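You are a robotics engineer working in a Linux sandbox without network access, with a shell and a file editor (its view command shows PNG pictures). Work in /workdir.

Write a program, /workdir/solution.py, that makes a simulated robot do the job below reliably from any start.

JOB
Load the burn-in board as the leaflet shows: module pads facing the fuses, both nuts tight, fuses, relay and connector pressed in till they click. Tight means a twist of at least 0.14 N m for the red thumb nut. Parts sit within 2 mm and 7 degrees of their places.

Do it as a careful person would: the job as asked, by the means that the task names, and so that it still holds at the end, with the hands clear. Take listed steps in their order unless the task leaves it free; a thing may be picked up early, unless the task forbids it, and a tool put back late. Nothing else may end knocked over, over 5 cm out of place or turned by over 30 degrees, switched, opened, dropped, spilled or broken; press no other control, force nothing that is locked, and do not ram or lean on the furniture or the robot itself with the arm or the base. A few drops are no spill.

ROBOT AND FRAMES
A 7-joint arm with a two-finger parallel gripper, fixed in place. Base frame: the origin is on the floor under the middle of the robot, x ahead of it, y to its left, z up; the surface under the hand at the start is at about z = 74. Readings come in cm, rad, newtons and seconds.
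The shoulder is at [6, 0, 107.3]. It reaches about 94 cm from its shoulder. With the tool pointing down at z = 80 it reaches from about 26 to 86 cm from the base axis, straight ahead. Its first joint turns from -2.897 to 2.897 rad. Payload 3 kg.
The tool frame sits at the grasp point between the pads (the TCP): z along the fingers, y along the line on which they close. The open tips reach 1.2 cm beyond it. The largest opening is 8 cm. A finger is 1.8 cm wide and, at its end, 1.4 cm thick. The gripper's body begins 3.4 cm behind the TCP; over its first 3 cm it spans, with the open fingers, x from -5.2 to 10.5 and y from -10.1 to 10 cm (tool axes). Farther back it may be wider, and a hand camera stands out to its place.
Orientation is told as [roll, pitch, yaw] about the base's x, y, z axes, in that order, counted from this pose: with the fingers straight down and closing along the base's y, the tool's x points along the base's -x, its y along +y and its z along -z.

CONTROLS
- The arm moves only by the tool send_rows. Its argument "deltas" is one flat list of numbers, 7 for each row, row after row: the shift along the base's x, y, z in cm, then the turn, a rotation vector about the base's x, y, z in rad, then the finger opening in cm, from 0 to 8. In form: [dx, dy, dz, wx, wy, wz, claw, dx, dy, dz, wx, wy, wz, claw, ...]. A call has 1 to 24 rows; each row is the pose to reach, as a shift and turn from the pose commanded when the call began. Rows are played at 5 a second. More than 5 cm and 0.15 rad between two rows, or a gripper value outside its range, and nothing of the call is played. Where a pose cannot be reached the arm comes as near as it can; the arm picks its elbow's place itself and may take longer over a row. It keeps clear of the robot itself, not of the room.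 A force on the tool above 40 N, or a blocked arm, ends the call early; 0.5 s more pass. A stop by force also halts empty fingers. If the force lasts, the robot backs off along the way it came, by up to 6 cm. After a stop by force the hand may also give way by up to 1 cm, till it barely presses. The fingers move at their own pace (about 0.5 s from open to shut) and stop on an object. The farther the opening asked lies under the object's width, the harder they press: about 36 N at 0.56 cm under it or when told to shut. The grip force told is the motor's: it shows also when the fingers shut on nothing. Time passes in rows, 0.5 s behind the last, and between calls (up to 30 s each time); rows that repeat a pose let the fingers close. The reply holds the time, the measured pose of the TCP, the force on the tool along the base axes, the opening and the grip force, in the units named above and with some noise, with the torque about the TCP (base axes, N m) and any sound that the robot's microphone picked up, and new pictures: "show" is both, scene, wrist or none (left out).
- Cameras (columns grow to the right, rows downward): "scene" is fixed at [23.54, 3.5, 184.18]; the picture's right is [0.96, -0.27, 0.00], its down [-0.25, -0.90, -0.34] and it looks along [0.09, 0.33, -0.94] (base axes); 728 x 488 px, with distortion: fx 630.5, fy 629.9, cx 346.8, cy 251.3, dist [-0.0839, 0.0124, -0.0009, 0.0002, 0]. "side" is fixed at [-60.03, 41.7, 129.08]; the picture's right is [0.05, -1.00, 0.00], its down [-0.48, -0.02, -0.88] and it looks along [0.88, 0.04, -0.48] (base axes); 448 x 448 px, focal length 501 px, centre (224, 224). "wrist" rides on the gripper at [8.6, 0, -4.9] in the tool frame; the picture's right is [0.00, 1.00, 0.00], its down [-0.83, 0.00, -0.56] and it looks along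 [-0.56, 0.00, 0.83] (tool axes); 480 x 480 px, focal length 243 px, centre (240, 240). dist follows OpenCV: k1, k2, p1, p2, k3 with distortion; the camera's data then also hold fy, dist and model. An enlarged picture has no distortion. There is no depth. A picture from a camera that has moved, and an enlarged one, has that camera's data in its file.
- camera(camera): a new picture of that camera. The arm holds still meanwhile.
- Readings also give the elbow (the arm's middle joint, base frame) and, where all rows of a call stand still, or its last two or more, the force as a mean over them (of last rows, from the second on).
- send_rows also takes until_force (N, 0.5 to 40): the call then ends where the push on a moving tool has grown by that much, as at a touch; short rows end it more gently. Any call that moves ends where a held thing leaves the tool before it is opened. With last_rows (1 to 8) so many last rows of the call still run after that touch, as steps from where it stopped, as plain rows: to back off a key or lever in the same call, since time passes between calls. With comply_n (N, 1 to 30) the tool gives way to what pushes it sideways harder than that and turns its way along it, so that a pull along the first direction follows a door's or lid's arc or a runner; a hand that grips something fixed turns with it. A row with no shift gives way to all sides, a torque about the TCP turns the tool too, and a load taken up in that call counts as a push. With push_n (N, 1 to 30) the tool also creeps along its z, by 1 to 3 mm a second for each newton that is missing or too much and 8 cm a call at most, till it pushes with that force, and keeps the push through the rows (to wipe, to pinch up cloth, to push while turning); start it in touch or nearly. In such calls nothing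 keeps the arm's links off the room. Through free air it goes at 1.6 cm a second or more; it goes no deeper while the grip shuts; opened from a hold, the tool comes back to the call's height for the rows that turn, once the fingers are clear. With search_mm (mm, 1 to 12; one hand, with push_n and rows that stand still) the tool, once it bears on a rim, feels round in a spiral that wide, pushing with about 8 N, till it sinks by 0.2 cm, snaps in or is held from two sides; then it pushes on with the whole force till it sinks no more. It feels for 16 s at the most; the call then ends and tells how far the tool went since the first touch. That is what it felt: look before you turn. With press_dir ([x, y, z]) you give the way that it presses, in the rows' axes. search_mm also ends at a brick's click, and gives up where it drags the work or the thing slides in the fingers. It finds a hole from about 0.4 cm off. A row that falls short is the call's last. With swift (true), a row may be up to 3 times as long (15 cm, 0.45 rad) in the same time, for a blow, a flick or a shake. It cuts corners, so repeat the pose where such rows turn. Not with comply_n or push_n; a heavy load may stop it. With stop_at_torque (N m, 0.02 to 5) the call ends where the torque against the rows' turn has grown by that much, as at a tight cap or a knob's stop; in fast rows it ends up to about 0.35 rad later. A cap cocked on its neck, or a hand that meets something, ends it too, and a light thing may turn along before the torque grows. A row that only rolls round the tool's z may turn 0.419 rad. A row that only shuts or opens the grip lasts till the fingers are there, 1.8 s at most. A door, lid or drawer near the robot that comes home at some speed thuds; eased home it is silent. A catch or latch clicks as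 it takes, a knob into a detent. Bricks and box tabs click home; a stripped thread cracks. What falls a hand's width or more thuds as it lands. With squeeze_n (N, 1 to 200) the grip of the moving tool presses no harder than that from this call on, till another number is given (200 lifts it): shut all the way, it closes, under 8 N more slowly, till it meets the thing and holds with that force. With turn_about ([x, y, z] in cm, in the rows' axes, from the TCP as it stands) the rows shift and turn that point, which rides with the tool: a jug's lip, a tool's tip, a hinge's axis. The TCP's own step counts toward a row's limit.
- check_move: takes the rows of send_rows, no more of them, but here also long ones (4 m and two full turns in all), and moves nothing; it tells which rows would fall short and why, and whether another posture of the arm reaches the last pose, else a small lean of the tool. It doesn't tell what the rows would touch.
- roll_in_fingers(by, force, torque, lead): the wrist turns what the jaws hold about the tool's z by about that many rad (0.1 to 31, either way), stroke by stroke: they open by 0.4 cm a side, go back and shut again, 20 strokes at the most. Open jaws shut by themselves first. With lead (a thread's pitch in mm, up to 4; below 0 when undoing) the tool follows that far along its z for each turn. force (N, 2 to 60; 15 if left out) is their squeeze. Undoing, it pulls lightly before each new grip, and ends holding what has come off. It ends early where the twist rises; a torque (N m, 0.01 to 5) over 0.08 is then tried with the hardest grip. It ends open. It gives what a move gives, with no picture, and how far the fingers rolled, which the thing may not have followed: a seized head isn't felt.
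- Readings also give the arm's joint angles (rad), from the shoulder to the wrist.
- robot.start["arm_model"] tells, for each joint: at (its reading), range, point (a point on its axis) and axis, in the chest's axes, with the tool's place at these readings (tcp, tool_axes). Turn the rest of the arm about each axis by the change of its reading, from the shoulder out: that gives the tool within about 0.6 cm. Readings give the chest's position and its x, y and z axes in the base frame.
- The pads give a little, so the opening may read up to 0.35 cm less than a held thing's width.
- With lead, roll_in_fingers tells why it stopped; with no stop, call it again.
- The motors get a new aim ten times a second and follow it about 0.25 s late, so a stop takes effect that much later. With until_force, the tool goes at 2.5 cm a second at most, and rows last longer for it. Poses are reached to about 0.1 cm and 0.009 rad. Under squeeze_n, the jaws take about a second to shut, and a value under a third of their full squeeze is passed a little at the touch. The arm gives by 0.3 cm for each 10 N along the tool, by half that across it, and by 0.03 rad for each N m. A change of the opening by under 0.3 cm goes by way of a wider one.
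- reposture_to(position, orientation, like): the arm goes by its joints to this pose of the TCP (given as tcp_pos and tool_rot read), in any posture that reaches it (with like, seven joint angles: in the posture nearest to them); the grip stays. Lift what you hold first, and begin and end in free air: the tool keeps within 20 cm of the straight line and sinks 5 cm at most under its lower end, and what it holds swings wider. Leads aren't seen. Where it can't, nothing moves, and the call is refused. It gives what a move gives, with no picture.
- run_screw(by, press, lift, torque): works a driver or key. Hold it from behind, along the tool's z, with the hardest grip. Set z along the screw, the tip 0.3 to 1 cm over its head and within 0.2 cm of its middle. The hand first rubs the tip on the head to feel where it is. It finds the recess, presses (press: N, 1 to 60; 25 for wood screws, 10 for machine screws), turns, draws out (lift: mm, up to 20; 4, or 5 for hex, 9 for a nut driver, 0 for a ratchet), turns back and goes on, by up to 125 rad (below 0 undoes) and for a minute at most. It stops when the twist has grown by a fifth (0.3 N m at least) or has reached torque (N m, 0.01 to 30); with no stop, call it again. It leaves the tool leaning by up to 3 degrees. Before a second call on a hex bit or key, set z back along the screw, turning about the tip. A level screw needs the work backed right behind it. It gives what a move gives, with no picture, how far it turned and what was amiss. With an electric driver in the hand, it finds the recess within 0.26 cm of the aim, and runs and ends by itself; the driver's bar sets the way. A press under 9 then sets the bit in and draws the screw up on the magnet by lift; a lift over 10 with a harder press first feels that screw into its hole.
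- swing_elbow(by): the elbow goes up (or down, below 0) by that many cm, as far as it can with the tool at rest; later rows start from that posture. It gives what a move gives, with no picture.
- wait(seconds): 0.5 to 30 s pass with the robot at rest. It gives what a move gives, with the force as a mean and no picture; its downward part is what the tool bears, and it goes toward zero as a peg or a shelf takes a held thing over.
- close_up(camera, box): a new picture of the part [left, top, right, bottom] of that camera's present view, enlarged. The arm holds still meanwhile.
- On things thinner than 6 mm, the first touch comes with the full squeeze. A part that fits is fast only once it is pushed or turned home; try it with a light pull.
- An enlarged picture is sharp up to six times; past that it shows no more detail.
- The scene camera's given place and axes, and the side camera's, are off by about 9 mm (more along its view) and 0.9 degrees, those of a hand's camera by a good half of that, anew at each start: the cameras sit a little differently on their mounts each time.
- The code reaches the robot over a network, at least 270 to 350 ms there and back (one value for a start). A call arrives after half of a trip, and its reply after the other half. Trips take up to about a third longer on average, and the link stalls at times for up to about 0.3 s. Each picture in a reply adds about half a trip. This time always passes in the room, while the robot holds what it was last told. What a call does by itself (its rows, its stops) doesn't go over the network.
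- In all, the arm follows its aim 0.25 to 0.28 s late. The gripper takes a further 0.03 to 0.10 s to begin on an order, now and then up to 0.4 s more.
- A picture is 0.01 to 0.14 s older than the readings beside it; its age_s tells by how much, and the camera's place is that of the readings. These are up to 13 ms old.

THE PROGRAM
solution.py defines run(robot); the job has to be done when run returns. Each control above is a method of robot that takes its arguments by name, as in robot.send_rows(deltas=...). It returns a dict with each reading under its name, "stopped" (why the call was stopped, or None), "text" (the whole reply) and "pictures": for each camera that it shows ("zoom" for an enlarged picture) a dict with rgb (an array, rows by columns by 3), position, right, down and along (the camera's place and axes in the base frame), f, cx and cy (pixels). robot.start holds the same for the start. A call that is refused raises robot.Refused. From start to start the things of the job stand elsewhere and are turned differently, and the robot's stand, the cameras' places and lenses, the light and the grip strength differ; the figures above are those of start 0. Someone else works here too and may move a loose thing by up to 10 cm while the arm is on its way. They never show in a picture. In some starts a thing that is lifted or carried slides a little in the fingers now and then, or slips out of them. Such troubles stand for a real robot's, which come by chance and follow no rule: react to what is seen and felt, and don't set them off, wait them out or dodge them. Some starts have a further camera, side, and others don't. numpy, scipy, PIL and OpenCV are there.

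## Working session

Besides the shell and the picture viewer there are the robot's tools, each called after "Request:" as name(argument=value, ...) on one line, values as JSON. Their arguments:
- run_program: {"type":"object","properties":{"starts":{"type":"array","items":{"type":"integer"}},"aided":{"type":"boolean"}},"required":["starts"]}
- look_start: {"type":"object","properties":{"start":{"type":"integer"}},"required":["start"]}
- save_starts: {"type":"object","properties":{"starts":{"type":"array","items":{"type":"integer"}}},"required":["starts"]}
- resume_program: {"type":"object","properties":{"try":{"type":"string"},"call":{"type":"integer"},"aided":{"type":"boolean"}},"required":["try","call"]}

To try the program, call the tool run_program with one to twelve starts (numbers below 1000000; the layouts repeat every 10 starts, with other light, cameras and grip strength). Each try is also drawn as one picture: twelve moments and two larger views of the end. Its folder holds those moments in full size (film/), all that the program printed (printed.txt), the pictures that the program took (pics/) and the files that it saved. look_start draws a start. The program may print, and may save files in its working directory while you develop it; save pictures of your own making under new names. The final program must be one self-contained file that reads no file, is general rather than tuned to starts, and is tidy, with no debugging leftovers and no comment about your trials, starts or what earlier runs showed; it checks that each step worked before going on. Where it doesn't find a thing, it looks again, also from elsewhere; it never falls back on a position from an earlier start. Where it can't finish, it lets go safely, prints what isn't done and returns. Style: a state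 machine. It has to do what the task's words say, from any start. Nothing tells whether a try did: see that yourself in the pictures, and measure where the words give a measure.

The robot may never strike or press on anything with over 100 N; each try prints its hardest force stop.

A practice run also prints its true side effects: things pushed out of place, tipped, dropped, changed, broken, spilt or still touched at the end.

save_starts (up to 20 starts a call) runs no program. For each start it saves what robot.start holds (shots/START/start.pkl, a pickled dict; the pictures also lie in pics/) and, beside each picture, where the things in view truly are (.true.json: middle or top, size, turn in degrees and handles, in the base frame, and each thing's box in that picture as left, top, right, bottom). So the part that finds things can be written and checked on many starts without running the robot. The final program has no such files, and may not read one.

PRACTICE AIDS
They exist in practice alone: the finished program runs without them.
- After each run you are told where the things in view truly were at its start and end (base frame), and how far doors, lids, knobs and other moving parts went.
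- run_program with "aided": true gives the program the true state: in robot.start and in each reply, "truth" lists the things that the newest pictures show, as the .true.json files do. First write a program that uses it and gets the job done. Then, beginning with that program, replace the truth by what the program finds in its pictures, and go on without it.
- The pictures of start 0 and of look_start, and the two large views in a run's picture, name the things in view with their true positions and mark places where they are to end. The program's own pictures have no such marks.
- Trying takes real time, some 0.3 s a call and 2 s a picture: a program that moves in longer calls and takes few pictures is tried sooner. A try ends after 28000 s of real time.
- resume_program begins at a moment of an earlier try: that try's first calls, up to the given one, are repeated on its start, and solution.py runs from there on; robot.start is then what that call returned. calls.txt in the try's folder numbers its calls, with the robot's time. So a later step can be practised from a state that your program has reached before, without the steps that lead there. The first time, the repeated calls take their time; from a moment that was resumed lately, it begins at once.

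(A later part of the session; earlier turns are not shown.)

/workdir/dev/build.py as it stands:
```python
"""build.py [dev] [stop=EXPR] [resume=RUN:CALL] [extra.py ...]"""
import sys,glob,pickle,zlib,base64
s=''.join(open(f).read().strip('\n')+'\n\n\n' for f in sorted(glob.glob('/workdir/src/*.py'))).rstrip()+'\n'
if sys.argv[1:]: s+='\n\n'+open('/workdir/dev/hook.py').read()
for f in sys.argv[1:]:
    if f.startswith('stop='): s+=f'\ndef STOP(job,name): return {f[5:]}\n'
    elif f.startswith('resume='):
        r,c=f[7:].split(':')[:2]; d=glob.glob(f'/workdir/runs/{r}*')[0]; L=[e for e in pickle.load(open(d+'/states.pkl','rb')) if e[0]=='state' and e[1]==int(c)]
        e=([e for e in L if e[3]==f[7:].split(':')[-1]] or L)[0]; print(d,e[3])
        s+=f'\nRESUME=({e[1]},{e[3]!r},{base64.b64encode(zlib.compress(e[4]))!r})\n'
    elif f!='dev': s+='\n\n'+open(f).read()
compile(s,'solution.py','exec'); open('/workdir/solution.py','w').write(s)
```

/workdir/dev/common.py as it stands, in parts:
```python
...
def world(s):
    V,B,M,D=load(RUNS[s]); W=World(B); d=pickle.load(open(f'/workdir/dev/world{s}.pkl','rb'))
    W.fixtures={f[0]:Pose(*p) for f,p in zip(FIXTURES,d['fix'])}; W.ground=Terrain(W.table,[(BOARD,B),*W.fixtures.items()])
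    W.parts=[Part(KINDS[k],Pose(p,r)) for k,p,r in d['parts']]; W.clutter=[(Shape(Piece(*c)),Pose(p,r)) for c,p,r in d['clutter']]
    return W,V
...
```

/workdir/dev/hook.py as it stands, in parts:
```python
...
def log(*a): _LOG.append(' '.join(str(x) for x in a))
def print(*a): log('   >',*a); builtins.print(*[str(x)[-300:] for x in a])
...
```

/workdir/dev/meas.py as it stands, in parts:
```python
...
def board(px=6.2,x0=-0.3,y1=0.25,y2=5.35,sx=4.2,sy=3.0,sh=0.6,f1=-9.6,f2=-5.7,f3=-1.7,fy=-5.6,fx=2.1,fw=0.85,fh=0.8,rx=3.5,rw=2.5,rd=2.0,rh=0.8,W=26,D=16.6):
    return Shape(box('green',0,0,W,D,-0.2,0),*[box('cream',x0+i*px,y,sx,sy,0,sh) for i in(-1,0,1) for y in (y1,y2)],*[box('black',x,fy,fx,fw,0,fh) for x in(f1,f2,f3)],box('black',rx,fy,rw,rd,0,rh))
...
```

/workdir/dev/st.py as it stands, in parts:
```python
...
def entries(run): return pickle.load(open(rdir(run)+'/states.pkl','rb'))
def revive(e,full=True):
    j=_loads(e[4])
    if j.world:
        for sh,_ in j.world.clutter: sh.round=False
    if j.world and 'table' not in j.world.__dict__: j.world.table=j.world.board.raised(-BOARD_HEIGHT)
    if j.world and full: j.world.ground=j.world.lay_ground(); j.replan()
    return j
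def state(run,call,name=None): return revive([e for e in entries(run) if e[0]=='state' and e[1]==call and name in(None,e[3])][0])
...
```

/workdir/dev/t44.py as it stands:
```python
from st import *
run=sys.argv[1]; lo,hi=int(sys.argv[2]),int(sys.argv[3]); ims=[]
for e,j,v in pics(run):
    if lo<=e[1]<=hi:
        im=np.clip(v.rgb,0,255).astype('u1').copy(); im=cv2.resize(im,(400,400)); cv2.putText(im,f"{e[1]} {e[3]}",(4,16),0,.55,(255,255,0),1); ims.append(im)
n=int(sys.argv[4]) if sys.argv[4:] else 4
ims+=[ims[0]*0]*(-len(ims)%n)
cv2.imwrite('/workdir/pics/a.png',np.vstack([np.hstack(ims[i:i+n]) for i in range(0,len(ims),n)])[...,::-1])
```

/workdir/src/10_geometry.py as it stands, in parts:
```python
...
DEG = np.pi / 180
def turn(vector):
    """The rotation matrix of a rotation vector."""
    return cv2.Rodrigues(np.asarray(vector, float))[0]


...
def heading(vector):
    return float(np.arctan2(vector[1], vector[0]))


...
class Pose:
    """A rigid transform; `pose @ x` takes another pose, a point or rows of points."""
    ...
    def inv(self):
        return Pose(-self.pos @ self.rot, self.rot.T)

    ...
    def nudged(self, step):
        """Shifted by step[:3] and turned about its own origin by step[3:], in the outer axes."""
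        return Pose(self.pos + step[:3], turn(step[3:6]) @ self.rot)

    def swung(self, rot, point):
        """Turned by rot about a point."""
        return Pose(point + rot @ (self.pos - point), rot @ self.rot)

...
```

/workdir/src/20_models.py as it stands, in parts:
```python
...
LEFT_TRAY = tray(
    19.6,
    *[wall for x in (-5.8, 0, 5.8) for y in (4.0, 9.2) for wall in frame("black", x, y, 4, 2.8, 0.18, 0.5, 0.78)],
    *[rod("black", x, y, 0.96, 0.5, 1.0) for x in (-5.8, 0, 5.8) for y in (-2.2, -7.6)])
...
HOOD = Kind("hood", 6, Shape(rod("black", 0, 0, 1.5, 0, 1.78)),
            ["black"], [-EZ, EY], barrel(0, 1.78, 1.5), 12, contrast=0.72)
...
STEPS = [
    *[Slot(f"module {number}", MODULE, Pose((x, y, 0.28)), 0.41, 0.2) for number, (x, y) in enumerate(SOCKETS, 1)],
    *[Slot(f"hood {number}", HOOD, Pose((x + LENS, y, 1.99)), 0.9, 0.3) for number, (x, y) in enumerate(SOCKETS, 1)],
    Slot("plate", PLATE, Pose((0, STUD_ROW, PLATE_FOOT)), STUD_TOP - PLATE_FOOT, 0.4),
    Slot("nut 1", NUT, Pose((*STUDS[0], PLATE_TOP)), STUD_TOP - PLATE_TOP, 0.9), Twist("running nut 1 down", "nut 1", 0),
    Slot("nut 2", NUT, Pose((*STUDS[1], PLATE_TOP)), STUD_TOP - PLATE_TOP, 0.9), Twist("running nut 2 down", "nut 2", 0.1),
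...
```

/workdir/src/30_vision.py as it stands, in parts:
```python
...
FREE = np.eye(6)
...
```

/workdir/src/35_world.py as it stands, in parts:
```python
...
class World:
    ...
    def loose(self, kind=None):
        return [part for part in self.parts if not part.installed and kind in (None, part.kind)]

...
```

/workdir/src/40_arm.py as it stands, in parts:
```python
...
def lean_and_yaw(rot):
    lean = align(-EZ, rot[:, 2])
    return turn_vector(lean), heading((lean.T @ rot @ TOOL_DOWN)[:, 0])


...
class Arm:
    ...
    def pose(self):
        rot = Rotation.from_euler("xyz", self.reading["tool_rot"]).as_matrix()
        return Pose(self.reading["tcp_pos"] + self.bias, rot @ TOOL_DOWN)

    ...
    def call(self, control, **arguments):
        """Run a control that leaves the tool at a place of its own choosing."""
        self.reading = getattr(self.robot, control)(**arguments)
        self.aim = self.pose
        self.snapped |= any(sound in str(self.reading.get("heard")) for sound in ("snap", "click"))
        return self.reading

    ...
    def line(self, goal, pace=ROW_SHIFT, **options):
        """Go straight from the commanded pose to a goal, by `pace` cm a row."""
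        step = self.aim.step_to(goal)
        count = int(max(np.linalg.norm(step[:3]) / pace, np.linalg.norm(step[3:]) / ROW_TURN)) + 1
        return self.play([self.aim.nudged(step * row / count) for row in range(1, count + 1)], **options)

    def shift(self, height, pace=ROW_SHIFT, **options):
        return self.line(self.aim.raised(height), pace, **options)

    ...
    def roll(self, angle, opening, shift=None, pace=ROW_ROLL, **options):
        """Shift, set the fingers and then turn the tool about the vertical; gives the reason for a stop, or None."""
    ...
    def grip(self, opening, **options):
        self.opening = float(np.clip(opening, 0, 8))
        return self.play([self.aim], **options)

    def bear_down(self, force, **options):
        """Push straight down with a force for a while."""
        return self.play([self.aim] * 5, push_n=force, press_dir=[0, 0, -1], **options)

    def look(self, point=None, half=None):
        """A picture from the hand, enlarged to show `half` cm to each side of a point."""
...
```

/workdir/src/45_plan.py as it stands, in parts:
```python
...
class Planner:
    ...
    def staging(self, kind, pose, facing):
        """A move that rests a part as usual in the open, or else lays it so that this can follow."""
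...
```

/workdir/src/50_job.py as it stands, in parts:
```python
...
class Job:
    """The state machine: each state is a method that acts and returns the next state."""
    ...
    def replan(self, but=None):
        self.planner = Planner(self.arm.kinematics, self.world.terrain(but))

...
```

View /workdir/pics/a.png

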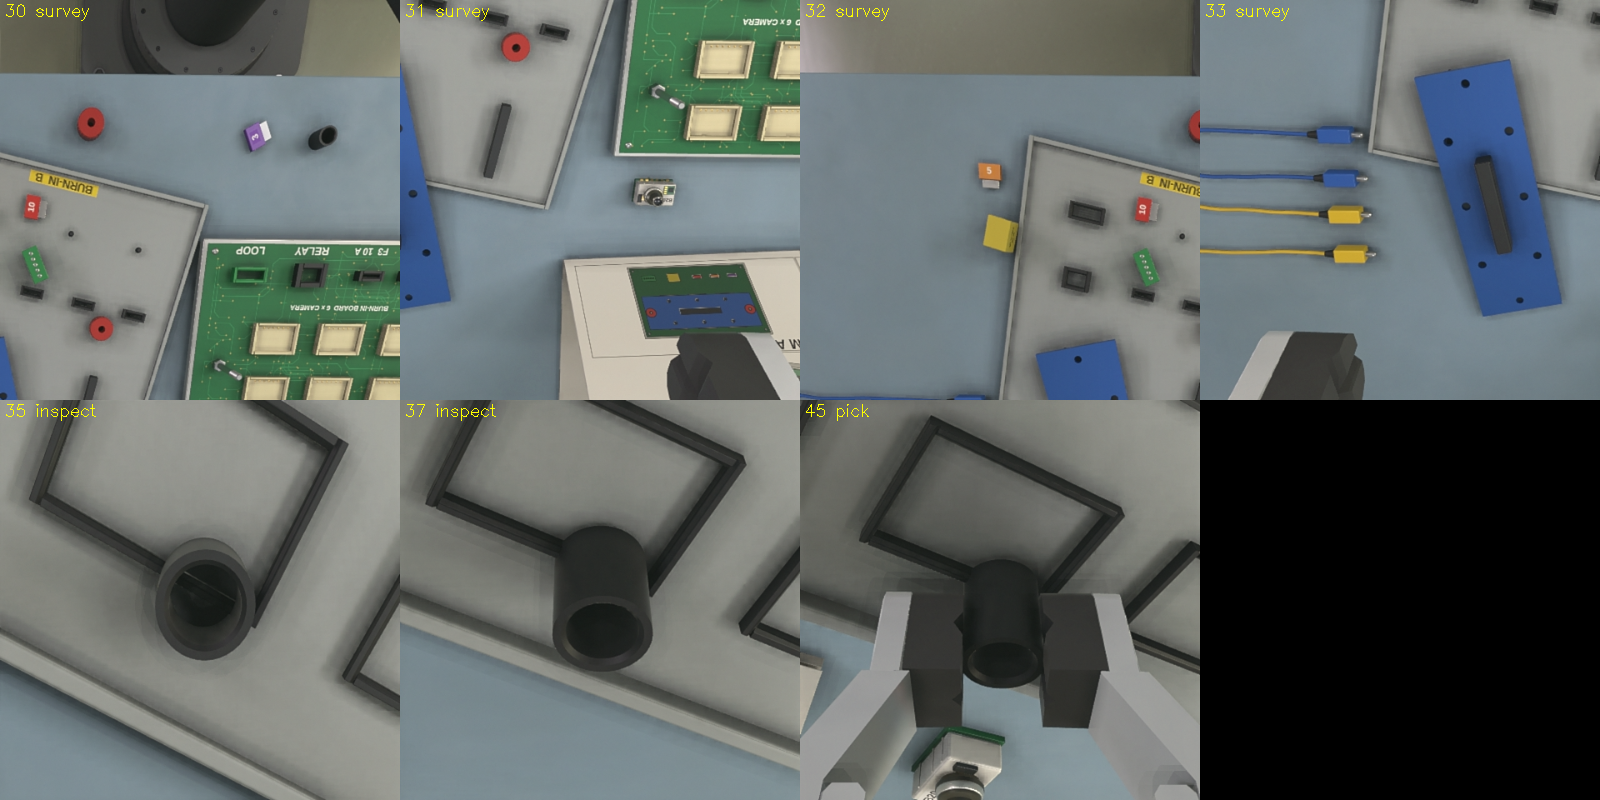

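```bash
cd /workdir/dev && cat > x_jam2.py <<'E'
def choose(self):
    if _S.get('jam'): return None
    _S['jam']=1; self.slot=STEPS[6]; self.move=None
    self.part=min(self.world.loose(HOOD),key=lambda p:np.linalg.norm(p.middle-(26.5,61.2,75.5))); return self.inspect
def plan(self,part,staging):
    self.replan(but=part); self.onward=self.lay_down; return self.planner.staging(part.kind,part.pose,self.arm.aim.rot[:,0])
def tell(self,what):
    arm=self.arm; r=arm.robot._r.close_up(camera='wrist',box=[140.,140.,340.,340.]) if 0 else None
    arm.look(arm.pose@(0,0,1.5),5); T=arm.robot._r.wait(seconds=0.5)
    h=[t for t in T.get('truth',[]) if 'hood' in t['name']]; h=min(h,key=lambda t:np.linalg.norm(np.array(t['centre'])-arm.pose.pos)) if h else None
    log('   TRUTH',what,h and {k:h[k] for k in h if k in('centre','tilt','turn','yaw')},'tool yaw',round(lean_and_yaw(arm.pose.rot)[1]/DEG,1))
def free(self):
    arm=self.arm; z=arm.pose; arm.shift(0.7,0.3); arm.call('wait',seconds=0.5); f=np.linalg.norm(arm.force); tell(self,f'lifted {f:.1f}')
    if f>1.2: arm.line(z,0.3,until_force=6)
    return f<1.2
def work_loose(self):
    arm=self.arm; arm.line(self.taken_at,0.5,until_force=8); tell(self,'down')
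    EXPERIMENT(self,arm)
Job.choose,Job.plan,Job.work_loose=choose,plan,work_loose
def STOP(job,name): return name=='recover'
E
cat > x_e1.py <<'E'
def EXPERIMENT(self,arm):
    for push in (5,20):
        arm.bear_down(push)
        for sign in (1,-1):
            for i in range(5): arm.line(arm.aim.nudged(FREE[5]*sign*.13),push_n=push,press_dir=[0,0,-1])
            tell(self,f'twist {push} {sign}')
        arm.bear_down(1)
        if free(self): return
E
cd ..; python3 dev/build.py dev/x_jam2.py dev/x_e1.py
```

```text
(no output)
```

Request:
run_program(starts=[48], aided=true)

```text
start 48: the program ran to its end; ended at 128 s after 89 calls; force stops 1, the hardest at 40 N; side effects: bi hood0 is still touched; picture: runs/026_start48/film.png
truly, at the start (base frame, cm): camera module middle [30.8, 72.3, 75.3], turned -130.0 degrees; lens hood middle [26.5, 61.2, 75.5], turned -153.0 degrees; camera module middle [13.8, 44.6, 75.8], turned -177.0 degrees; lens hood middle [30.1, 21.2, 74.9], turned -5.0 degrees; camera module middle [54.1, 38.1, 75.3], turned -46.0 degrees; lens hood middle [14.0, 33.2, 74.9], turned 34.0 degrees; camera module middle [8.2, 64.4, 75.3], turned 50.0 degrees; lens hood middle [14.9, 37.7, 74.9], turned 149.0 degrees; camera module middle [20.3, 71.1, 75.3], turned 28.0 degrees; lens hood middle [17.8, 35.9, 74.9], turned 65.0 degrees; camera module middle [21.7, 30.1, 75.3], turned -109.0 degrees; lens hood middle [7.2, 43.7, 74.9], turned -38.0 degrees; hold-down plate middle [71.5, 21.5, 76.0], turned 56.0 degrees; red thumb nut middle [54.4, 19.8, 75.2], turned -13.0 degrees; red thumb nut middle [43.5, 6.5, 74.7], turned -33.0 degrees; purple blade fuse middle [33.6, 17.2, 74.3], turned 73.0 degrees
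truly, at the end (base frame, cm): camera module middle [30.8, 72.3, 75.3], turned -130.0 degrees; lens hood middle [26.6, 60.8, 76.4], turned -142.0 degrees; camera module middle [13.9, 44.8, 75.8], turned -177.0 degrees; lens hood middle [30.1, 21.2, 74.9], turned -5.0 degrees; camera module middle [54.1, 38.1, 75.3], turned -46.0 degrees; lens hood middle [14.0, 33.2, 74.9], turned 34.0 degrees; camera module middle [8.2, 64.4, 75.3], turned 50.0 degrees; lens hood middle [14.9, 37.7, 74.9], turned 149.0 degrees; camera module middle [20.3, 71.1, 75.3], turned 28.0 degrees; lens hood middle [17.8, 35.9, 74.9], turned 65.0 degrees; camera module middle [21.7, 30.1, 75.3], turned -109.0 degrees; lens hood middle [7.2, 43.7, 74.9], turned -38.0 degrees; hold-down plate middle [71.5, 21.5, 76.0], turned 56.0 degrees; red thumb nut middle [54.4, 19.8, 75.2], turned -13.0 degrees; red thumb nut middle [43.5, 6.5, 74.7], turned -33.0 degrees; purple blade fuse middle [33.6, 17.2, 74.3], turned 73.0 degrees
real 186 sim 126.3 calls 82 pics 30 done 0
```

```bash
cd /workdir && sed -n '/== work_loose/,$p' runs/026*/log.txt | sed "s/'press_dir': .0, 0, -1.//" | cut -c1-200; cd dev; python3 t44.py 026 44 160
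```

```text
== work_loose @45 hood 1 w98
   46 t81 r4 [-0.08, 0.05, -1.94] {'until_force': 8} -> [-26.61, 9.23, 0.97] F [0.5, 1.1, -2.3] w 1.44 T [0.03, 0.07, 0.03]  
   47 pic 24
   TRUTH down {'centre': [26.5, 61.4, 75.5], 'yaw': -153.0, 'tilt': 1} tool yaw 75.1
   48 t84 r5 [0.0, 0.0, 0.0] {'push_n': 5, } -> [-26.62, 9.23, 0.98] F [0.9, -1.9, 4.7] w 1.44 T [-0.06, 0.08, -0.01]  
   49 t86 r1 [0.0, 0.0, 0.0] {'push_n': 5, } -> [-26.69, 9.29, 0.99] F [0.0, 0.1, 4.2] w 1.44 T [-0.06, 0.12, -0.06]  
   50 t87 r1 [0.0, 0.0, 0.0] {'push_n': 5, } -> [-26.76, 9.35, 0.99] F [1.3, -0.0, 4.3] w 1.44 T [-0.02, 0.13, -0.06]  
   51 t88 r1 [0.0, 0.0, 0.0] {'push_n': 5, } -> [-26.8, 9.27, 0.98] F [-2.5, 0.6, 4.3] w 1.37 T [0.05, 0.14, -0.06]  
   52 t89 r1 [0.0, 0.0, 0.0] {'push_n': 5, } -> [-26.76, 9.22, 0.96] F [-1.6, -1.0, 5.5] w 1.38 T [0.02, 0.13, -0.12]  
   53 t90 r1 [0.0, 0.0, 0.0] {'push_n': 5, } -> [-26.78, 9.21, 0.94] F [-1.1, -2.0, 4.0] w 1.47 T [-0.02, 0.16, -0.1]  
   54 pic 25
   TRUTH twist 5 1 {'centre': [26.5, 61.4, 75.5], 'yaw': -153.0, 'tilt': 2} tool yaw 112.2
   55 t92 r1 [0.0, 0.0, 0.0] {'push_n': 5, } -> [-26.78, 9.24, 0.95] F [-0.0, -1.6, 4.8] w 1.39 T [-0.04, 0.14, -0.01]  
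   56 t94 r1 [0.0, 0.0, 0.0] {'push_n': 5, } -> [-26.8, 9.26, 0.95] F [-2.3, 0.4, 4.1] w 1.37 T [-0.01, 0.14, 0.16]  
   57 t94 r1 [0.0, 0.0, 0.0] {'push_n': 5, } -> [-26.75, 9.26, 0.95] F [-0.6, 1.4, 6.8] w 1.44 T [-0.03, 0.14, 0.08]  
   58 t96 r1 [0.0, 0.0, 0.0] {'push_n': 5, } -> [-26.68, 9.31, 0.95] F [0.1, -0.6, 5.2] w 1.46 T [-0.06, 0.22, 0.09]  
   59 t96 r1 [0.0, 0.0, 0.0] {'push_n': 5, } -> [-26.67, 9.37, 0.95] F [-2.3, 4.0, 3.7] w 1.45 T [0.0, 0.2, 0.0]  
   60 pic 26
   TRUTH twist 5 -1 {'centre': [26.6, 61.4, 75.5], 'yaw': -152.0, 'tilt': 5} tool yaw 75.3
   61 t100 r5 [0.0, 0.0, 0.0] {'push_n': 1, } -> [-26.64, 9.24, 0.95] F [-0.7, 2.3, 2.0] w 1.46 T [0.01, 0.16, -0.1]  
   62 t102 r3 [0.0, 0.0, 0.7]  -> [-26.6, 9.17, 1.44] F [0.6, -0.1, -3.0] w 1.45 T [0.03, 0.1, -0.03]  
   63 t103 wait {'seconds': 0.5} -> [-26.59, 9.19, 1.49] F [0.1, -0.4, -2.8] w 1.44 T [0.02, 0.17, 0.01]  
   64 pic 27
   TRUTH lifted 2.9 {'centre': [26.7, 61.4, 75.7], 'yaw': -150.0, 'tilt': 7} tool yaw 75.0
   65 t106 r2 [-0.04, 0.04, -0.54] {'until_force': 6} -> [-26.66, 9.17, 1.4] F [0.3, -1.8, -0.3] w 1.45 T [-0.07, -0.09, -0.09] stopped in row 2: TOUCH 
   66 t108 r5 [0.0, 0.0, 0.0] {'push_n': 20, } -> [-26.66, 9.56, 0.96] F [0.8, -3.1, 12.8] w 1.37 T [0.01, 0.02, -0.03] stopped in row 5: the force on the tool passed its limit at 40 N (the readings a
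   67 t109 r1 [0.0, 0.0, 0.0] {'push_n': 20, } -> [-26.76, 9.54, 0.9] F [-1.2, -3.6, 11.3] w 1.37 T [-0.16, -0.01, -0.06]  
   68 t110 r1 [0.0, 0.0, 0.0] {'push_n': 20, } -> [-26.92, 9.61, 0.69] F [-3.9, -2.0, 12.1] w 1.4 T [-0.13, -0.02, -0.03]  
   69 t111 r1 [0.0, 0.0, 0.0] {'push_n': 20, } -> [-26.78, 9.65, 0.64] F [-0.7, -6.3, 17.9] w 1.39 T [-0.18, -0.14, -0.12]  
   70 t112 r1 [0.0, 0.0, 0.0] {'push_n': 20, } -> [-26.62, 9.58, 0.63] F [3.9, -10.4, 22.4] w 1.39 T [-0.12, -0.21, -0.21]  
   71 t113 r1 [0.0, 0.0, 0.0] {'push_n': 20, } -> [-26.49, 9.58, 0.63] F [7.0, -9.4, 20.0] w 1.39 T [-0.14, -0.22, -0.27]  
   72 pic 28
   TRUTH twist 20 1 {'centre': [27.3, 60.8, 75.7], 'yaw': -106.0, 'tilt': 2} tool yaw 111.3
   73 t116 r1 [0.0, 0.0, 0.0] {'push_n': 20, } -> [-26.67, 9.74, 0.63] F [2.4, -6.5, 18.0] w 1.39 T [0.02, -0.25, 0.03]  
   74 t117 r1 [0.0, 0.0, 0.0] {'push_n': 20, } -> [-26.83, 9.85, 0.65] F [0.7, -0.3, 18.7] w 1.39 T [0.12, -0.26, 0.12]  
   75 t118 r1 [0.0, 0.0, 0.0] {'push_n': 20, } -> [-26.94, 10.04, 0.63] F [-4.4, 5.5, 17.1] w 1.39 T [0.03, -0.16, 0.17]  
   76 t119 r1 [0.0, 0.0, 0.0] {'push_n': 20, } -> [-27.05, 10.19, 0.63] F [-6.6, 10.3, 16.9] w 1.39 T [0.11, -0.29, 0.24]  
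   77 t120 r1 [0.0, 0.0, 0.0] {'push_n': 20, } -> [-27.08, 10.32, 0.64] F [-8.1, 10.3, 19.0] w 1.39 T [0.13, -0.29, 0.21]  
   78 pic 29
   TRUTH twist 20 -1 {'centre': [26.8, 61.7, 75.7], 'yaw': -142.0, 'tilt': 2} tool yaw 75.5
   79 t124 r5 [0.0, 0.0, 0.0] {'push_n': 1, } -> [-26.7, 9.61, 0.66] F [-2.2, 3.5, 5.9] w 1.39 T [0.12, -0.06, 0.05]  
   80 t125 r3 [0.0, 0.0, 0.7]  -> [-26.66, 9.53, 1.31] F [-0.2, -0.5, -0.1] w 1.39 T [-0.02, 0.03, 0.01]  
   81 t126 wait {'seconds': 0.5} -> [-26.66, 9.54, 1.3] F [0.2, -0.2, -0.0] w 1.39 T [0.03, 0.02, 0.03]  
   82 pic 30
   TRUTH lifted 0.3 {'centre': [26.6, 60.8, 76.4], 'yaw': -142.0, 'tilt': 1} tool yaw 75.0
   > real 186 sim 126.3 calls 82 pics 30 done 0
```

View /workdir/pics/a.png

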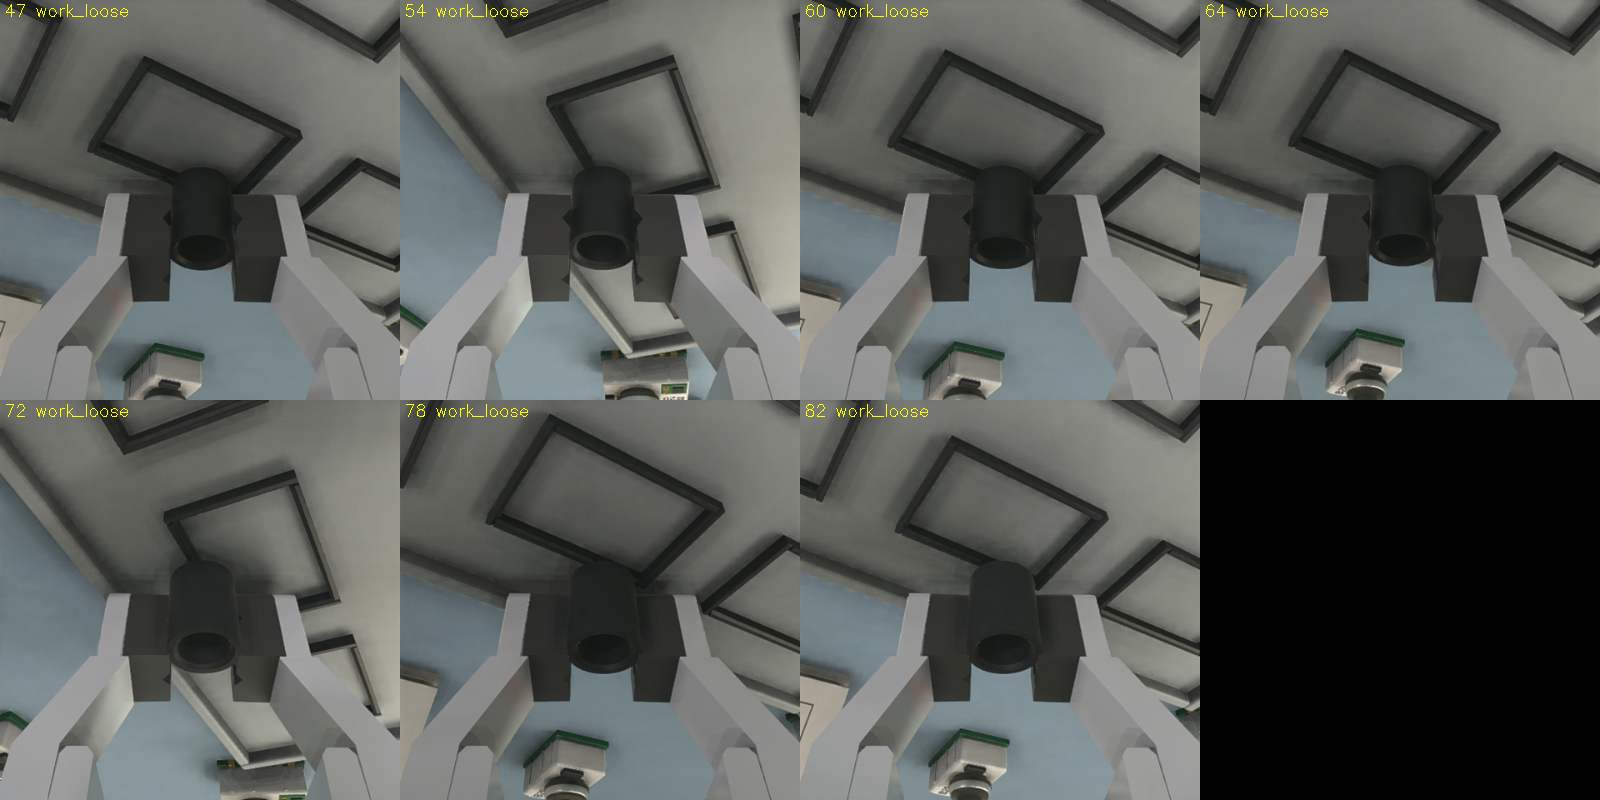

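```bash
cd /workdir && sed -n '/== work_loose/,/== look_nearby/p' runs/019*/log.txt | cut -c1-170 | head -40; grep -B8 -m1 "== work_loose" runs/019*/log.txt | cut -c1-150;  cd dev; python3 - <<'E'
from st import *
j=state('026',45,'work_loose'); W=j.world; T=W.fixtures[LEFT_TRAY]
print((T.inv@j.part.middle).round(2), heading((W.board.inv@T).rot[:,0])/DEG, 'closing axis in tray',(T.rot.T@j.taken_at.rot[:,1]).round(2))
for run in ('019','025'):
    e=[e for e in entries(run) if e[0]=='state' and e[3]=='work_loose'][0]; j=revive(e); T=j.world.fixtures[LEFT_TRAY]; print(run,(T.inv@j.part.middle).round(2),(T.rot.T@j.taken_at.rot).round(2).T.tolist())
E
```

```text
== work_loose @229 hood 3 w505
   230 t432 r4 [0.02, 0.08, -1.88] {'until_force': 8} -> [-26.64, 9.1, 0.95] F [0.4, 2.8, -3.0] w 1.4  
   231 t434 r3 [-0.25, -0.14, -0.03] {'until_force': 20} -> [-26.95, 8.94, 1.07] F [-1.0, -1.6, -0.1] w 1.59  
   232 t435 r3 [0.0, 0.0, 0.6]  -> [-26.95, 8.88, 1.47] F [-1.4, -0.6, -2.2] w 1.48  
   233 t437 r3 [0.25, 0.14, 0.93]  -> [-26.68, 9.01, 2.49] F [-0.9, -0.6, -2.7] w 1.36  
   234 t438 wait {'seconds': 0.5} -> [-26.67, 9.12, 2.48] F [0.1, -0.8, -2.7] w 1.36  
   235 t440 r4 [0.03, -0.07, -1.56] {'until_force': 8} -> [-26.62, 9.13, 1.8] F [0.2, 0.2, -1.5] w 1.33 stopped in row 4: TOUCH 
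   236 t443 r10 [0.23, 0.06, -0.92] {'until_force': 20} -> [-26.54, 9.32, 1.38] F [-2.3, 3.8, 8.5] w 1.51  
   237 t444 r3 [0.0, 0.0, 0.6]  -> [-26.44, 9.11, 1.51] F [-0.4, 1.1, 1.6] w 1.48  
   238 t446 r3 [-0.25, -0.14, 0.94]  -> [-26.69, 8.88, 2.27] F [-0.6, 0.3, -2.1] w 1.36  
   239 t447 wait {'seconds': 0.5} -> [-26.69, 8.98, 2.35] F [-0.4, -1.6, -2.7] w 1.36  
   240 t448 r3 [0.05, 0.06, -1.43] {'until_force': 8} -> [-26.68, 9.12, 1.8] F [0.2, 1.1, -2.3] w 1.37 stopped in row 3: TOUCH 
   241 t452 r11 [-0.35, -0.3, -0.97] {'until_force': 20} -> [-26.97, 8.76, 1.64] F [1.8, 0.2, -1.5] w 1.44 stopped in row 11: TOUCH 
   242 t453 r3 [0.0, 0.0, 0.6]  -> [-27.06, 8.74, 2.3] F [-0.3, -0.0, -3.0] w 1.44  
   243 t454 r3 [0.33, 0.29, 0.18]  -> [-26.73, 9.05, 2.44] F [-0.8, 0.8, -2.4] w 1.38  
   244 t456 wait {'seconds': 0.5} -> [-26.71, 9.07, 2.46] F [-0.0, 0.3, -2.5] w 1.35  
   245 t457 r4 [0.06, -0.02, -1.54] {'until_force': 8} -> [-26.75, 9.2, 1.89] F [0.1, -1.1, -0.4] w 1.38 stopped in row 4: TOUCH 
   246 t459 r12 [0.5, 0.08, -1.06] {'until_force': 20} -> [-26.71, 9.29, 2.32] F [-0.0, 2.1, 0.9] w 0.0 stopped in row 2: TOUCH 
   247 t460 r3 [0.0, 0.0, 0.6]  -> [-26.72, 9.14, 2.74] F [0.6, -1.1, -0.2] w 0.0  
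   248 t461 r2 [0.07, -0.25, -0.5]  -> [-26.65, 8.9, 2.28] F [4.4, -6.9, 17.3] w 0.0  
   SETBACK the part has slipped out of the fingers
   > hood 3: the part has slipped out of the fingers
== recover @248 hood 3 w542
   249 t462 r6 [0.0, 0.0, 4.0] {'until_force': 10} -> [-26.56, 8.89, 2.33] F [-0.1, 0.7, -0.4] w 0.0 stopped in row 1: the force on the tool passed its limit at 40 N (the
== look_nearby @249 hood 3 w543
== work_loose @514 nut 2 w1316
   515 t935 r4 [0.21, 0.13, -1.57] {'until_force': 8} -> [11.04, 2.99, 6.01] F [-0.9, -0.6, -9.0] w 2.06  {'stops so far': '1, the hardest at 40 N'}
   516 t937 r3 [-0.24, -0.0, -0.03] {'until_force': 20} -> [10.93, 2.98, 6.11] F [1.8, 0.0, -5.0] w 2.17  {'stops so far': '1, the hardest at 40 N'}
   517 t938 r3 [0.0, 0.0, 0.6]  -> [10.76, 2.98, 6.61] F [-0.4, -1.0, -8.0] w 2.16  {'stops so far': '1, the hardest at 40 N'}
   518 t940 r3 [0.24, 0.0, 0.93]  -> [10.95, 2.91, 7.45] F [-3.6, -1.0, -10.7] w 2.07  {'stops so far': '1, the hardest at 40 N'}
   519 t941 wait {'seconds': 0.5} -> [10.96, 2.94, 7.44] F [-2.2, -1.3, -10.2] w 2.03  {'stops so far': '1, the hardest at 40 N'}
   520 t943 r4 [-0.15, -0.07, -1.66] {'until_force': 8} -> [11.2, 3.16, 6.81] F [2.8, -1.2, -0.7] w 2.02 stopped in row 4: TOUCH {'stops so far': '1, the hardest at 40 N'
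   521 t946 r11 [-0.14, -0.28, -1.05] {'until_force': 20} -> [11.39, 3.06, 6.52] F [10.7, 2.2, 14.3] w 2.12  {'stops so far': '1, the hardest at 40 N'}
   522 t948 r3 [0.0, 0.0, 0.6]  -> [11.17, 2.84, 6.3] F [7.5, 2.3, -2.4] w 2.13  {'stops so far': '1, the hardest at 40 N'}
   523 t949 r3 [-0.25, -0.0, 0.92]  -> [10.63, 2.71, 6.95] F [4.0, 2.2, -7.9] w 2.03  {'stops so far': '1, the hardest at 40 N'}
   524 t950 wait {'seconds': 0.5} -> [10.63, 2.7, 6.94] F [3.7, 1.2, -7.7] w 2.03  {'stops so far': '1, the hardest at 40 N'}
   525 t952 r3 [0.19, 0.18, -1.16] {'until_force': 8} -> [10.77, 2.69, 6.51] F [2.2, -3.5, 1.7] w 2.02 stopped in row 3: TOUCH {'stops so far': '1, the hardest at 40 N'}
   526 t955 r10 [0.44, 0.19, -0.79] {'until_force': 20} -> [11.06, 2.83, 6.24] F [0.5, -5.2, 4.4] w 2.21 stopped in row 10: TOUCH {'stops so far': '1, the hardest at 40 N
   527 t956 r3 [0.0, 0.0, 0.6]  -> [11.0, 2.95, 6.32] F [3.5, 0.3, -7.7] w 2.21  {'stops so far': '1, the hardest at 40 N'}
   528 t958 r3 [-0.25, 0.05, 0.44]  -> [10.62, 3.1, 6.85] F [1.7, -0.7, -8.0] w 2.07  {'stops so far': '1, the hardest at 40 N'}
== pick @222 hood 3 w495
   223 t422 r2 [-0.1, 0.08, -1.71]  -> [-26.63, 9.08, 4.27] F [0.9, 0.5, -0.5] w 2.22  
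   224 t424 r2 [-0.01, -0.02, -1.47]  -> [-26.64, 8.93, 2.95] F [-0.4, 1.1, 0.8] w 2.22  
   225 t425 r4 [0.0, 0.0, -1.67] {'until_force': 4} -> [-26.68, 9.05, 1.3] F [-0.6, 0.6, -0.2] w 2.22  
   226 t426 r2 [0.0, 0.0, -0.37] {'until_force': 3} -> [-26.66, 9.04, 0.91] F [-0.2, 0.1, 0.7] w 2.22  
   227 t428 r1 [0.0, 0.0, 0.0]  -> [-26.64, 9.05, 0.92] F [0.2, 0.3, -0.2] w 1.4  
   228 t429 r3 [0.0, 0.0, 2.0]  -> [-26.66, 8.92, 2.77] F [-0.7, -2.5, -3.5] w 1.4  
   229 t430 wait {'seconds': 0.5} -> [-26.66, 8.97, 2.8] F [-0.1, -2.3, -3.1] w 1.4  
== work_loose @229 hood 3 w505
[-1.   10.52  1.39] -0.13517906310122174 closing axis in tray [-0.86 -0.5  -0.  ]
019 [-1.   10.54  1.39] [[0.49, -0.87, -0.0], [-0.87, -0.49, 0.0], [-0.0, 0.0, -1.0]]
025 [-1.02 10.53  1.39] [[0.5, -0.86, -0.0], [-0.86, -0.5, 0.0], [-0.0, 0.0, -1.0]]
```

```bash
cd /workdir/dev && cat > x_e1.py <<'E'
def EXPERIMENT(self,arm):
    for yaw in (1.05,0,-1.5):
        arm.roll(yaw,2.3); arm.line(Pose(self.taken_at.pos,arm.aim.rot)); arm.grip(0)
        down=arm.pose
        for side in (1,-1):
            for a in (.12,.24,.36,.18,0):
                g=down.swung(turn(down.rot[:,0]*side*a),down@(0,side*.75,1.7))
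                arm.line(Pose(np.r_[g.pos[:2],arm.pose.pos[2]],g.rot),0.12,push_n=6,press_dir=[0,0,-1])
                if a in(.36,0): tell(self,f'rock {side} {a}')
        arm.bear_down(1)
        if free(self): return
E
cd ..; python3 dev/build.py dev/x_jam2.py dev/x_e1.py
```

```text
(no output)
```

Request:
run_program(starts=[48], aided=true)

```text
start 48: the program ran to its end; ended at 184 s after 129 calls; force stops 2, the hardest at 40 N; side effects: none; picture: runs/027_start48/film.png
truly, at the start (base frame, cm): camera module middle [30.8, 72.3, 75.3], turned -130.0 degrees; lens hood middle [26.5, 61.2, 75.5], turned -153.0 degrees; camera module middle [13.8, 44.6, 75.8], turned -177.0 degrees; lens hood middle [30.1, 21.2, 74.9], turned -5.0 degrees; camera module middle [54.1, 38.1, 75.3], turned -46.0 degrees; lens hood middle [14.0, 33.2, 74.9], turned 34.0 degrees; camera module middle [8.2, 64.4, 75.3], turned 50.0 degrees; lens hood middle [14.9, 37.7, 74.9], turned 149.0 degrees; camera module middle [20.3, 71.1, 75.3], turned 28.0 degrees; lens hood middle [17.8, 35.9, 74.9], turned 65.0 degrees; camera module middle [21.7, 30.1, 75.3], turned -109.0 degrees; lens hood middle [7.2, 43.7, 74.9], turned -38.0 degrees; hold-down plate middle [71.5, 21.5, 76.0], turned 56.0 degrees; red thumb nut middle [54.4, 19.8, 75.2], turned -13.0 degrees; red thumb nut middle [43.5, 6.5, 74.7], turned -33.0 degrees; purple blade fuse middle [33.6, 17.2, 74.3], turned 73.0 degrees
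truly, at the end (base frame, cm): camera module middle [30.8, 72.3, 75.3], turned -130.0 degrees; lens hood middle [26.0, 60.8, 75.5], turned -161.0 degrees; camera module middle [15.1, 48.6, 75.8], turned -166.0 degrees; lens hood middle [30.1, 21.2, 74.9], turned -5.0 degrees; camera module middle [54.1, 38.1, 75.3], turned -46.0 degrees; lens hood middle [14.0, 33.2, 74.9], turned 34.0 degrees; camera module middle [8.2, 64.4, 75.3], turned 50.0 degrees; lens hood middle [14.7, 37.5, 74.9], turned 150.0 degrees; camera module middle [20.3, 71.1, 75.3], turned 28.0 degrees; lens hood middle [17.8, 35.9, 74.9], turned 65.0 degrees; camera module middle [21.7, 30.1, 75.3], turned -109.0 degrees; lens hood middle [7.2, 43.7, 74.9], turned -38.0 degrees; hold-down plate middle [71.5, 21.5, 76.0], turned 56.0 degrees; red thumb nut middle [54.4, 19.8, 75.2], turned -13.0 degrees; red thumb nut middle [43.5, 6.5, 74.7], turned -33.0 degrees; purple blade fuse middle [33.6, 17.2, 74.3], turned 73.0 degrees
real 292 sim 183.9 calls 113 pics 39 done 0
```

```bash
cd /workdir && sed -n '/== work_loose/,$p' runs/027*/log.txt | sed "s/'press_dir': .0, 0, -1.//" | grep -v " pic " | cut -c1-170; cd dev; python3 t44.py 027 44 160 5
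```

```text
== work_loose @45 hood 1 w98
   46 t83 r5 [-0.03, 0.08, -2.05] {'until_force': 8} -> [-26.56, 9.25, 1.01] F [-0.1, 0.1, -2.1] w 1.41 T [0.02, 0.07, -0.02] stopped in row 5: TOUCH 
   TRUTH down {'centre': [26.6, 61.3, 75.5], 'yaw': -153.0, 'tilt': 1} tool yaw 75.0
   48 t86 r4 [0.0, 0.0, 0.0] yaw 1.1  -> [-26.54, 9.2, 0.98] F [0.1, -0.9, 0.0] w 2.3 T [0.02, -0.01, -0.03]  
   49 t88 r1 [0.04, -0.16, -0.05]  -> [-26.48, 9.08, 0.93] F [0.1, -1.3, -0.3] w 2.3 T [-0.01, -0.01, -0.03]  
   50 t89 r1 [0.0, 0.0, 0.0]  -> [-26.45, 9.11, 0.89] F [-0.2, 0.5, 0.1] w 1.44 T [-0.16, 0.13, 0.09]  
   51 t90 r2 [0.08, -0.19, -0.07] {'push_n': 6, } -> [-26.52, 8.98, 0.78] F [1.7, 2.8, 4.6] w 1.48 T [-0.16, 0.21, -0.13]  
   52 t91 r3 [0.07, -0.3, 0.0] {'push_n': 6, } -> [-26.43, 8.75, 0.76] F [-0.1, 0.2, 8.1] w 1.64 T [-0.3, 0.3, -0.08]  
   53 t93 r3 [-0.02, -0.28, 0.0] {'push_n': 6, } -> [-26.45, 8.43, 0.98] F [0.8, 4.7, 5.9] w 1.72 T [-0.16, 0.25, -0.04]  
   TRUTH rock 1 0.36 {'centre': [26.3, 61.1, 75.4], 'yaw': -153.0, 'tilt': 0} tool yaw 135.0
   55 t96 r4 [-0.0, 0.36, -0.0] {'push_n': 6, } -> [-26.47, 8.66, 0.74] F [0.4, 1.8, 3.6] w 1.57 T [-0.2, 0.23, -0.05]  
   56 t98 r4 [0.02, 0.45, 0.0] {'push_n': 6, } -> [-26.43, 8.9, 0.86] F [-2.0, -2.0, 4.8] w 1.44 T [-0.16, 0.26, 0.01]  
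   TRUTH rock 1 0 {'centre': [26.5, 61.3, 75.4], 'yaw': -153.0, 'tilt': 1} tool yaw 135.2
   58 t101 r4 [-0.01, 0.42, -0.0] {'push_n': 6, } -> [-26.38, 9.43, 0.89] F [0.3, -7.1, 6.2] w 1.42 T [0.54, -0.54, -0.02]  
   59 t102 r2 [-0.06, 0.11, 0.0] {'push_n': 6, } -> [-26.37, 9.78, 1.14] F [2.5, -3.7, 10.3] w 1.5 T [0.41, -0.48, -0.04]  
   60 t103 r1 [-0.08, -0.02, 0.0] {'push_n': 6, } -> [-26.4, 9.88, 1.36] F [0.1, 1.9, 10.6] w 1.54 T [0.1, -0.16, -0.1]  
   TRUTH rock -1 0.36 {'centre': [26.8, 61.7, 75.4], 'yaw': -153.0, 'tilt': 3} tool yaw 134.9
   62 t107 r4 [-0.05, -0.45, 0.0] {'push_n': 6, } -> [-26.41, 9.49, 1.34] F [1.4, 3.0, 7.6] w 1.47 T [0.16, -0.12, 0.09]  
   63 t108 r4 [-0.03, -0.37, 0.0] {'push_n': 6, } -> [-26.52, 9.04, 1.5] F [1.8, 4.2, 9.0] w 1.4 T [0.19, -0.13, -0.11]  
   TRUTH rock -1 0 {'centre': [26.3, 61.2, 75.4], 'yaw': -153.0, 'tilt': 2} tool yaw 135.0
   65 t112 r5 [0.0, 0.0, 0.0] {'push_n': 1, } -> [-26.59, 8.71, 1.48] F [0.4, 0.6, 0.7] w 1.4 T [0.07, -0.06, 0.03]  
   66 t113 r3 [0.0, 0.0, 0.7]  -> [-26.63, 8.76, 2.1] F [0.2, -0.6, -3.2] w 1.35 T [0.1, -0.07, 0.02]  
   67 t115 wait {'seconds': 0.5} -> [-26.63, 8.76, 2.1] F [0.3, -0.5, -3.4] w 1.35 T [0.07, -0.01, 0.01]  
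   TRUTH lifted 3.5 {'centre': [26.2, 61.2, 76.0], 'yaw': -154.0, 'tilt': 2} tool yaw 135.2
   69 t118 r3 [0.04, -0.04, -0.62] {'until_force': 6} -> [-26.58, 8.77, 1.53] F [-0.2, 2.1, -2.7] w 1.35 T [0.05, 0.0, 0.0]  
   70 t119 r2 [0.0, 0.0, 0.0]  -> [-26.61, 8.76, 1.64] F [-0.1, 0.3, -0.7] w 2.27 T [-0.03, 0.01, 0.02]  
   71 t120 r1 [0.07, 0.38, -0.52]  -> [-26.48, 9.08, 1.06] F [-0.5, 0.5, 0.0] w 2.27 T [-0.01, 0.01, 0.0]  
   72 t122 r1 [0.0, 0.0, 0.0]  -> [-26.51, 9.01, 1.1] F [0.1, -2.2, 0.2] w 1.36 T [0.02, 0.04, -0.02]  
   73 t123 r3 [0.02, -0.29, 0.14] {'push_n': 6, } -> [-26.43, 8.83, 0.86] F [0.4, 3.7, -0.1] w 1.49 T [-0.12, 0.23, -0.02]  
   74 t124 r3 [-0.07, -0.24, 0.0] {'push_n': 6, } -> [-26.48, 8.65, 0.77] F [0.4, 0.8, 5.5] w 1.69 T [-0.3, 0.33, 0.06]  
   75 t126 r3 [-0.02, -0.28, 0.0] {'push_n': 6, } -> [-26.53, 8.47, 0.96] F [4.3, -4.6, 16.9] w 1.73 T [-0.52, 0.47, 0.11]  
   TRUTH rock 1 0.36 {'centre': [26.1, 61.2, 75.4], 'yaw': -154.0, 'tilt': 4} tool yaw 135.1
   77 t129 r2 [0.02, 0.23, 0.0] {'push_n': 6, } -> [-26.54, 8.54, 0.78] F [0.4, -0.3, 2.8] w 1.59 T [-0.28, 0.34, -0.04]  
   78 t130 r4 [0.04, 0.47, 0.0] {'push_n': 6, } -> [-26.58, 8.78, 0.88] F [1.1, -6.9, 6.9] w 1.37 T [-0.03, 0.03, -0.01]  
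   TRUTH rock 1 0 {'centre': [26.1, 61.4, 75.4], 'yaw': -154.0, 'tilt': 4} tool yaw 135.4
   80 t134 r4 [0.07, 0.44, -0.0] {'push_n': 6, } -> [-26.55, 9.28, 0.95] F [-0.7, -5.5, 5.7] w 1.42 T [0.13, -0.22, -0.02]  
   81 t135 r2 [0.04, 0.16, 0.0] {'push_n': 6, } -> [-26.51, 9.34, 0.98] F [-0.4, 1.4, 0.6] w 1.46 T [0.18, -0.23, 0.08] stopped in row 2: the force on the tool passed its
   82 t136 r3 [0.01, 0.32, 0.0] {'push_n': 6, } -> [-26.48, 9.46, 1.03] F [-0.3, 0.0, 0.3] w 1.47 T [0.07, -0.18, -0.06] stopped in row 2: the force on the tool passed it
   TRUTH rock -1 0.36 {'centre': [26.7, 61.5, 75.5], 'yaw': -156.0, 'tilt': 5} tool yaw 135.0
   84 t139 r2 [-0.03, -0.13, -0.0] {'push_n': 6, } -> [-26.49, 9.38, 1.07] F [4.0, -2.5, 9.4] w 1.48 T [0.08, -0.27, -0.06]  
   85 t141 r4 [-0.01, -0.37, 0.0] {'push_n': 6, } -> [-26.49, 9.08, 0.93] F [0.6, 3.6, 4.9] w 1.36 T [0.07, -0.07, -0.09]  
   TRUTH rock -1 0 {'centre': [26.6, 61.2, 75.5], 'yaw': -156.0, 'tilt': 2} tool yaw 135.2
   87 t144 r5 [0.0, 0.0, 0.0] {'push_n': 1, } -> [-26.51, 8.94, 0.97] F [0.4, 3.4, 1.3] w 1.36 T [0.07, 0.0, -0.09]  
   88 t146 r3 [0.0, 0.0, 0.7]  -> [-26.51, 8.81, 1.53] F [-0.6, -1.0, -3.0] w 1.36 T [0.0, 0.04, -0.09]  
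   89 t147 wait {'seconds': 0.5} -> [-26.51, 8.84, 1.58] F [-0.4, -0.5, -2.5] w 1.36 T [0.0, 0.08, -0.09]  
   TRUTH lifted 2.6 {'centre': [26.4, 61.1, 76.1], 'yaw': -156.0, 'tilt': 3} tool yaw 135.4
   91 t150 r3 [0.0, 0.1, -0.61] {'until_force': 6} -> [-26.56, 8.94, 1.03] F [-0.3, -2.3, -2.4] w 1.36 T [-0.08, 0.14, -0.05]  
   92 t152 r5 [0.0, 0.0, 0.0] yaw -1.5  -> [-26.43, 9.09, 1.03] F [-0.4, -0.3, 0.1] w 2.29 T [-0.02, -0.01, -0.01]  
   93 t153 r1 [-0.02, 0.15, -0.01]  -> [-26.51, 9.24, 1.06] F [0.5, 0.2, 0.7] w 2.29 T [0.0, -0.01, 0.01]  
   94 t154 r1 [0.0, 0.0, 0.0]  -> [-26.49, 9.25, 1.02] F [0.4, 0.9, 0.6] w 1.45 T [0.09, -0.04, 0.0]  
   95 t156 r2 [-0.17, 0.14, 0.06] {'push_n': 6, } -> [-26.6, 9.43, 0.96] F [2.7, 1.7, 2.4] w 1.45 T [0.09, 0.16, 0.01]  
   96 t157 r4 [-0.31, -0.21, 0.0] {'push_n': 6, } -> [-26.8, 9.29, 0.9] F [3.6, 1.1, 6.8] w 1.6 T [0.15, 0.1, 0.01]  
   97 t159 r3 [-0.33, -0.08, 0.0] {'push_n': 6, } -> [-27.16, 9.14, 0.93] F [4.6, -0.8, 4.2] w 1.67 T [0.18, 0.22, -0.04]  
   TRUTH rock 1 0.36 {'centre': [26.1, 61.6, 75.5], 'yaw': -154.0, 'tilt': 6} tool yaw 49.4
   99 t162 r4 [0.35, 0.09, 0.0] {'push_n': 6, } -> [-27.11, 9.13, 0.87] F [-0.6, -3.3, 10.5] w 1.49 T [0.02, 0.19, 0.05]  
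   100 t164 r6 [0.62, 0.12, 0.0] {'push_n': 6, } -> [-26.54, 9.21, 0.82] F [-1.1, 1.3, 2.3] w 1.5 T [-0.09, -0.37, 0.08]  
   TRUTH rock 1 0 {'centre': [26.9, 61.4, 75.4], 'yaw': -159.0, 'tilt': 1} tool yaw 49.2
   102 t167 r3 [0.26, 0.05, 0.0] {'push_n': 6, } -> [-26.23, 9.24, 0.86] F [-3.7, -1.8, 6.1] w 1.5 T [-0.1, -0.23, 0.26]  
   103 t169 r2 [0.17, 0.04, 0.0] {'push_n': 6, } -> [-26.06, 9.29, 1.02] F [-1.3, -4.3, 8.2] w 1.61 T [-0.22, -0.31, 0.18]  
   104 t170 r2 [0.22, 0.02, 0.0] {'push_n': 6, } -> [-25.9, 9.29, 1.17] F [-3.7, -2.4, 8.6] w 1.61 T [-0.39, -0.36, 0.15]  
   TRUTH rock -1 0.36 {'centre': [27.0, 61.4, 75.5], 'yaw': -159.0, 'tilt': 7} tool yaw 49.3
   106 t173 r3 [-0.27, -0.02, 0.0] {'push_n': 6, } -> [-25.98, 9.38, 1.4] F [0.9, -0.6, 7.8] w 1.45 T [-0.01, -0.13, 0.17]  
   107 t175 r5 [-0.52, -0.13, 0.0] {'push_n': 6, } -> [-26.18, 9.4, 1.53] F [6.5, 0.3, 6.8] w 1.44 T [-0.04, 0.0, 0.09]  
   TRUTH rock -1 0 {'centre': [26.8, 61.5, 75.5], 'yaw': -159.0, 'tilt': 7} tool yaw 48.8
   109 t178 r5 [0.0, 0.0, 0.0] {'push_n': 1, } -> [-26.47, 9.28, 1.55] F [2.3, 1.6, 1.1] w 1.45 T [0.12, 0.0, 0.08]  
   110 t180 r3 [0.0, 0.0, 0.7]  -> [-26.51, 9.25, 2.08] F [0.4, 1.8, -2.6] w 1.44 T [0.06, -0.03, 0.08]  
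   111 t181 wait {'seconds': 0.5} -> [-26.49, 9.22, 2.16] F [0.3, 0.9, -2.4] w 1.38 T [-0.2, 0.5, 0.06]  
   TRUTH lifted 2.6 {'centre': [26.0, 60.8, 75.5], 'yaw': -161.0, 'tilt': 6} tool yaw 49.0
   113 t184 r3 [0.02, 0.06, -0.61] {'until_force': 6} -> [-26.5, 9.22, 2.23] F [-0.8, 0.1, 0.3] w 0.0 T [0.01, 0.0, -0.02] stopped in row 1: the held thing left the tool 
   > real 292 sim 183.9 calls 113 pics 39 done 0
```

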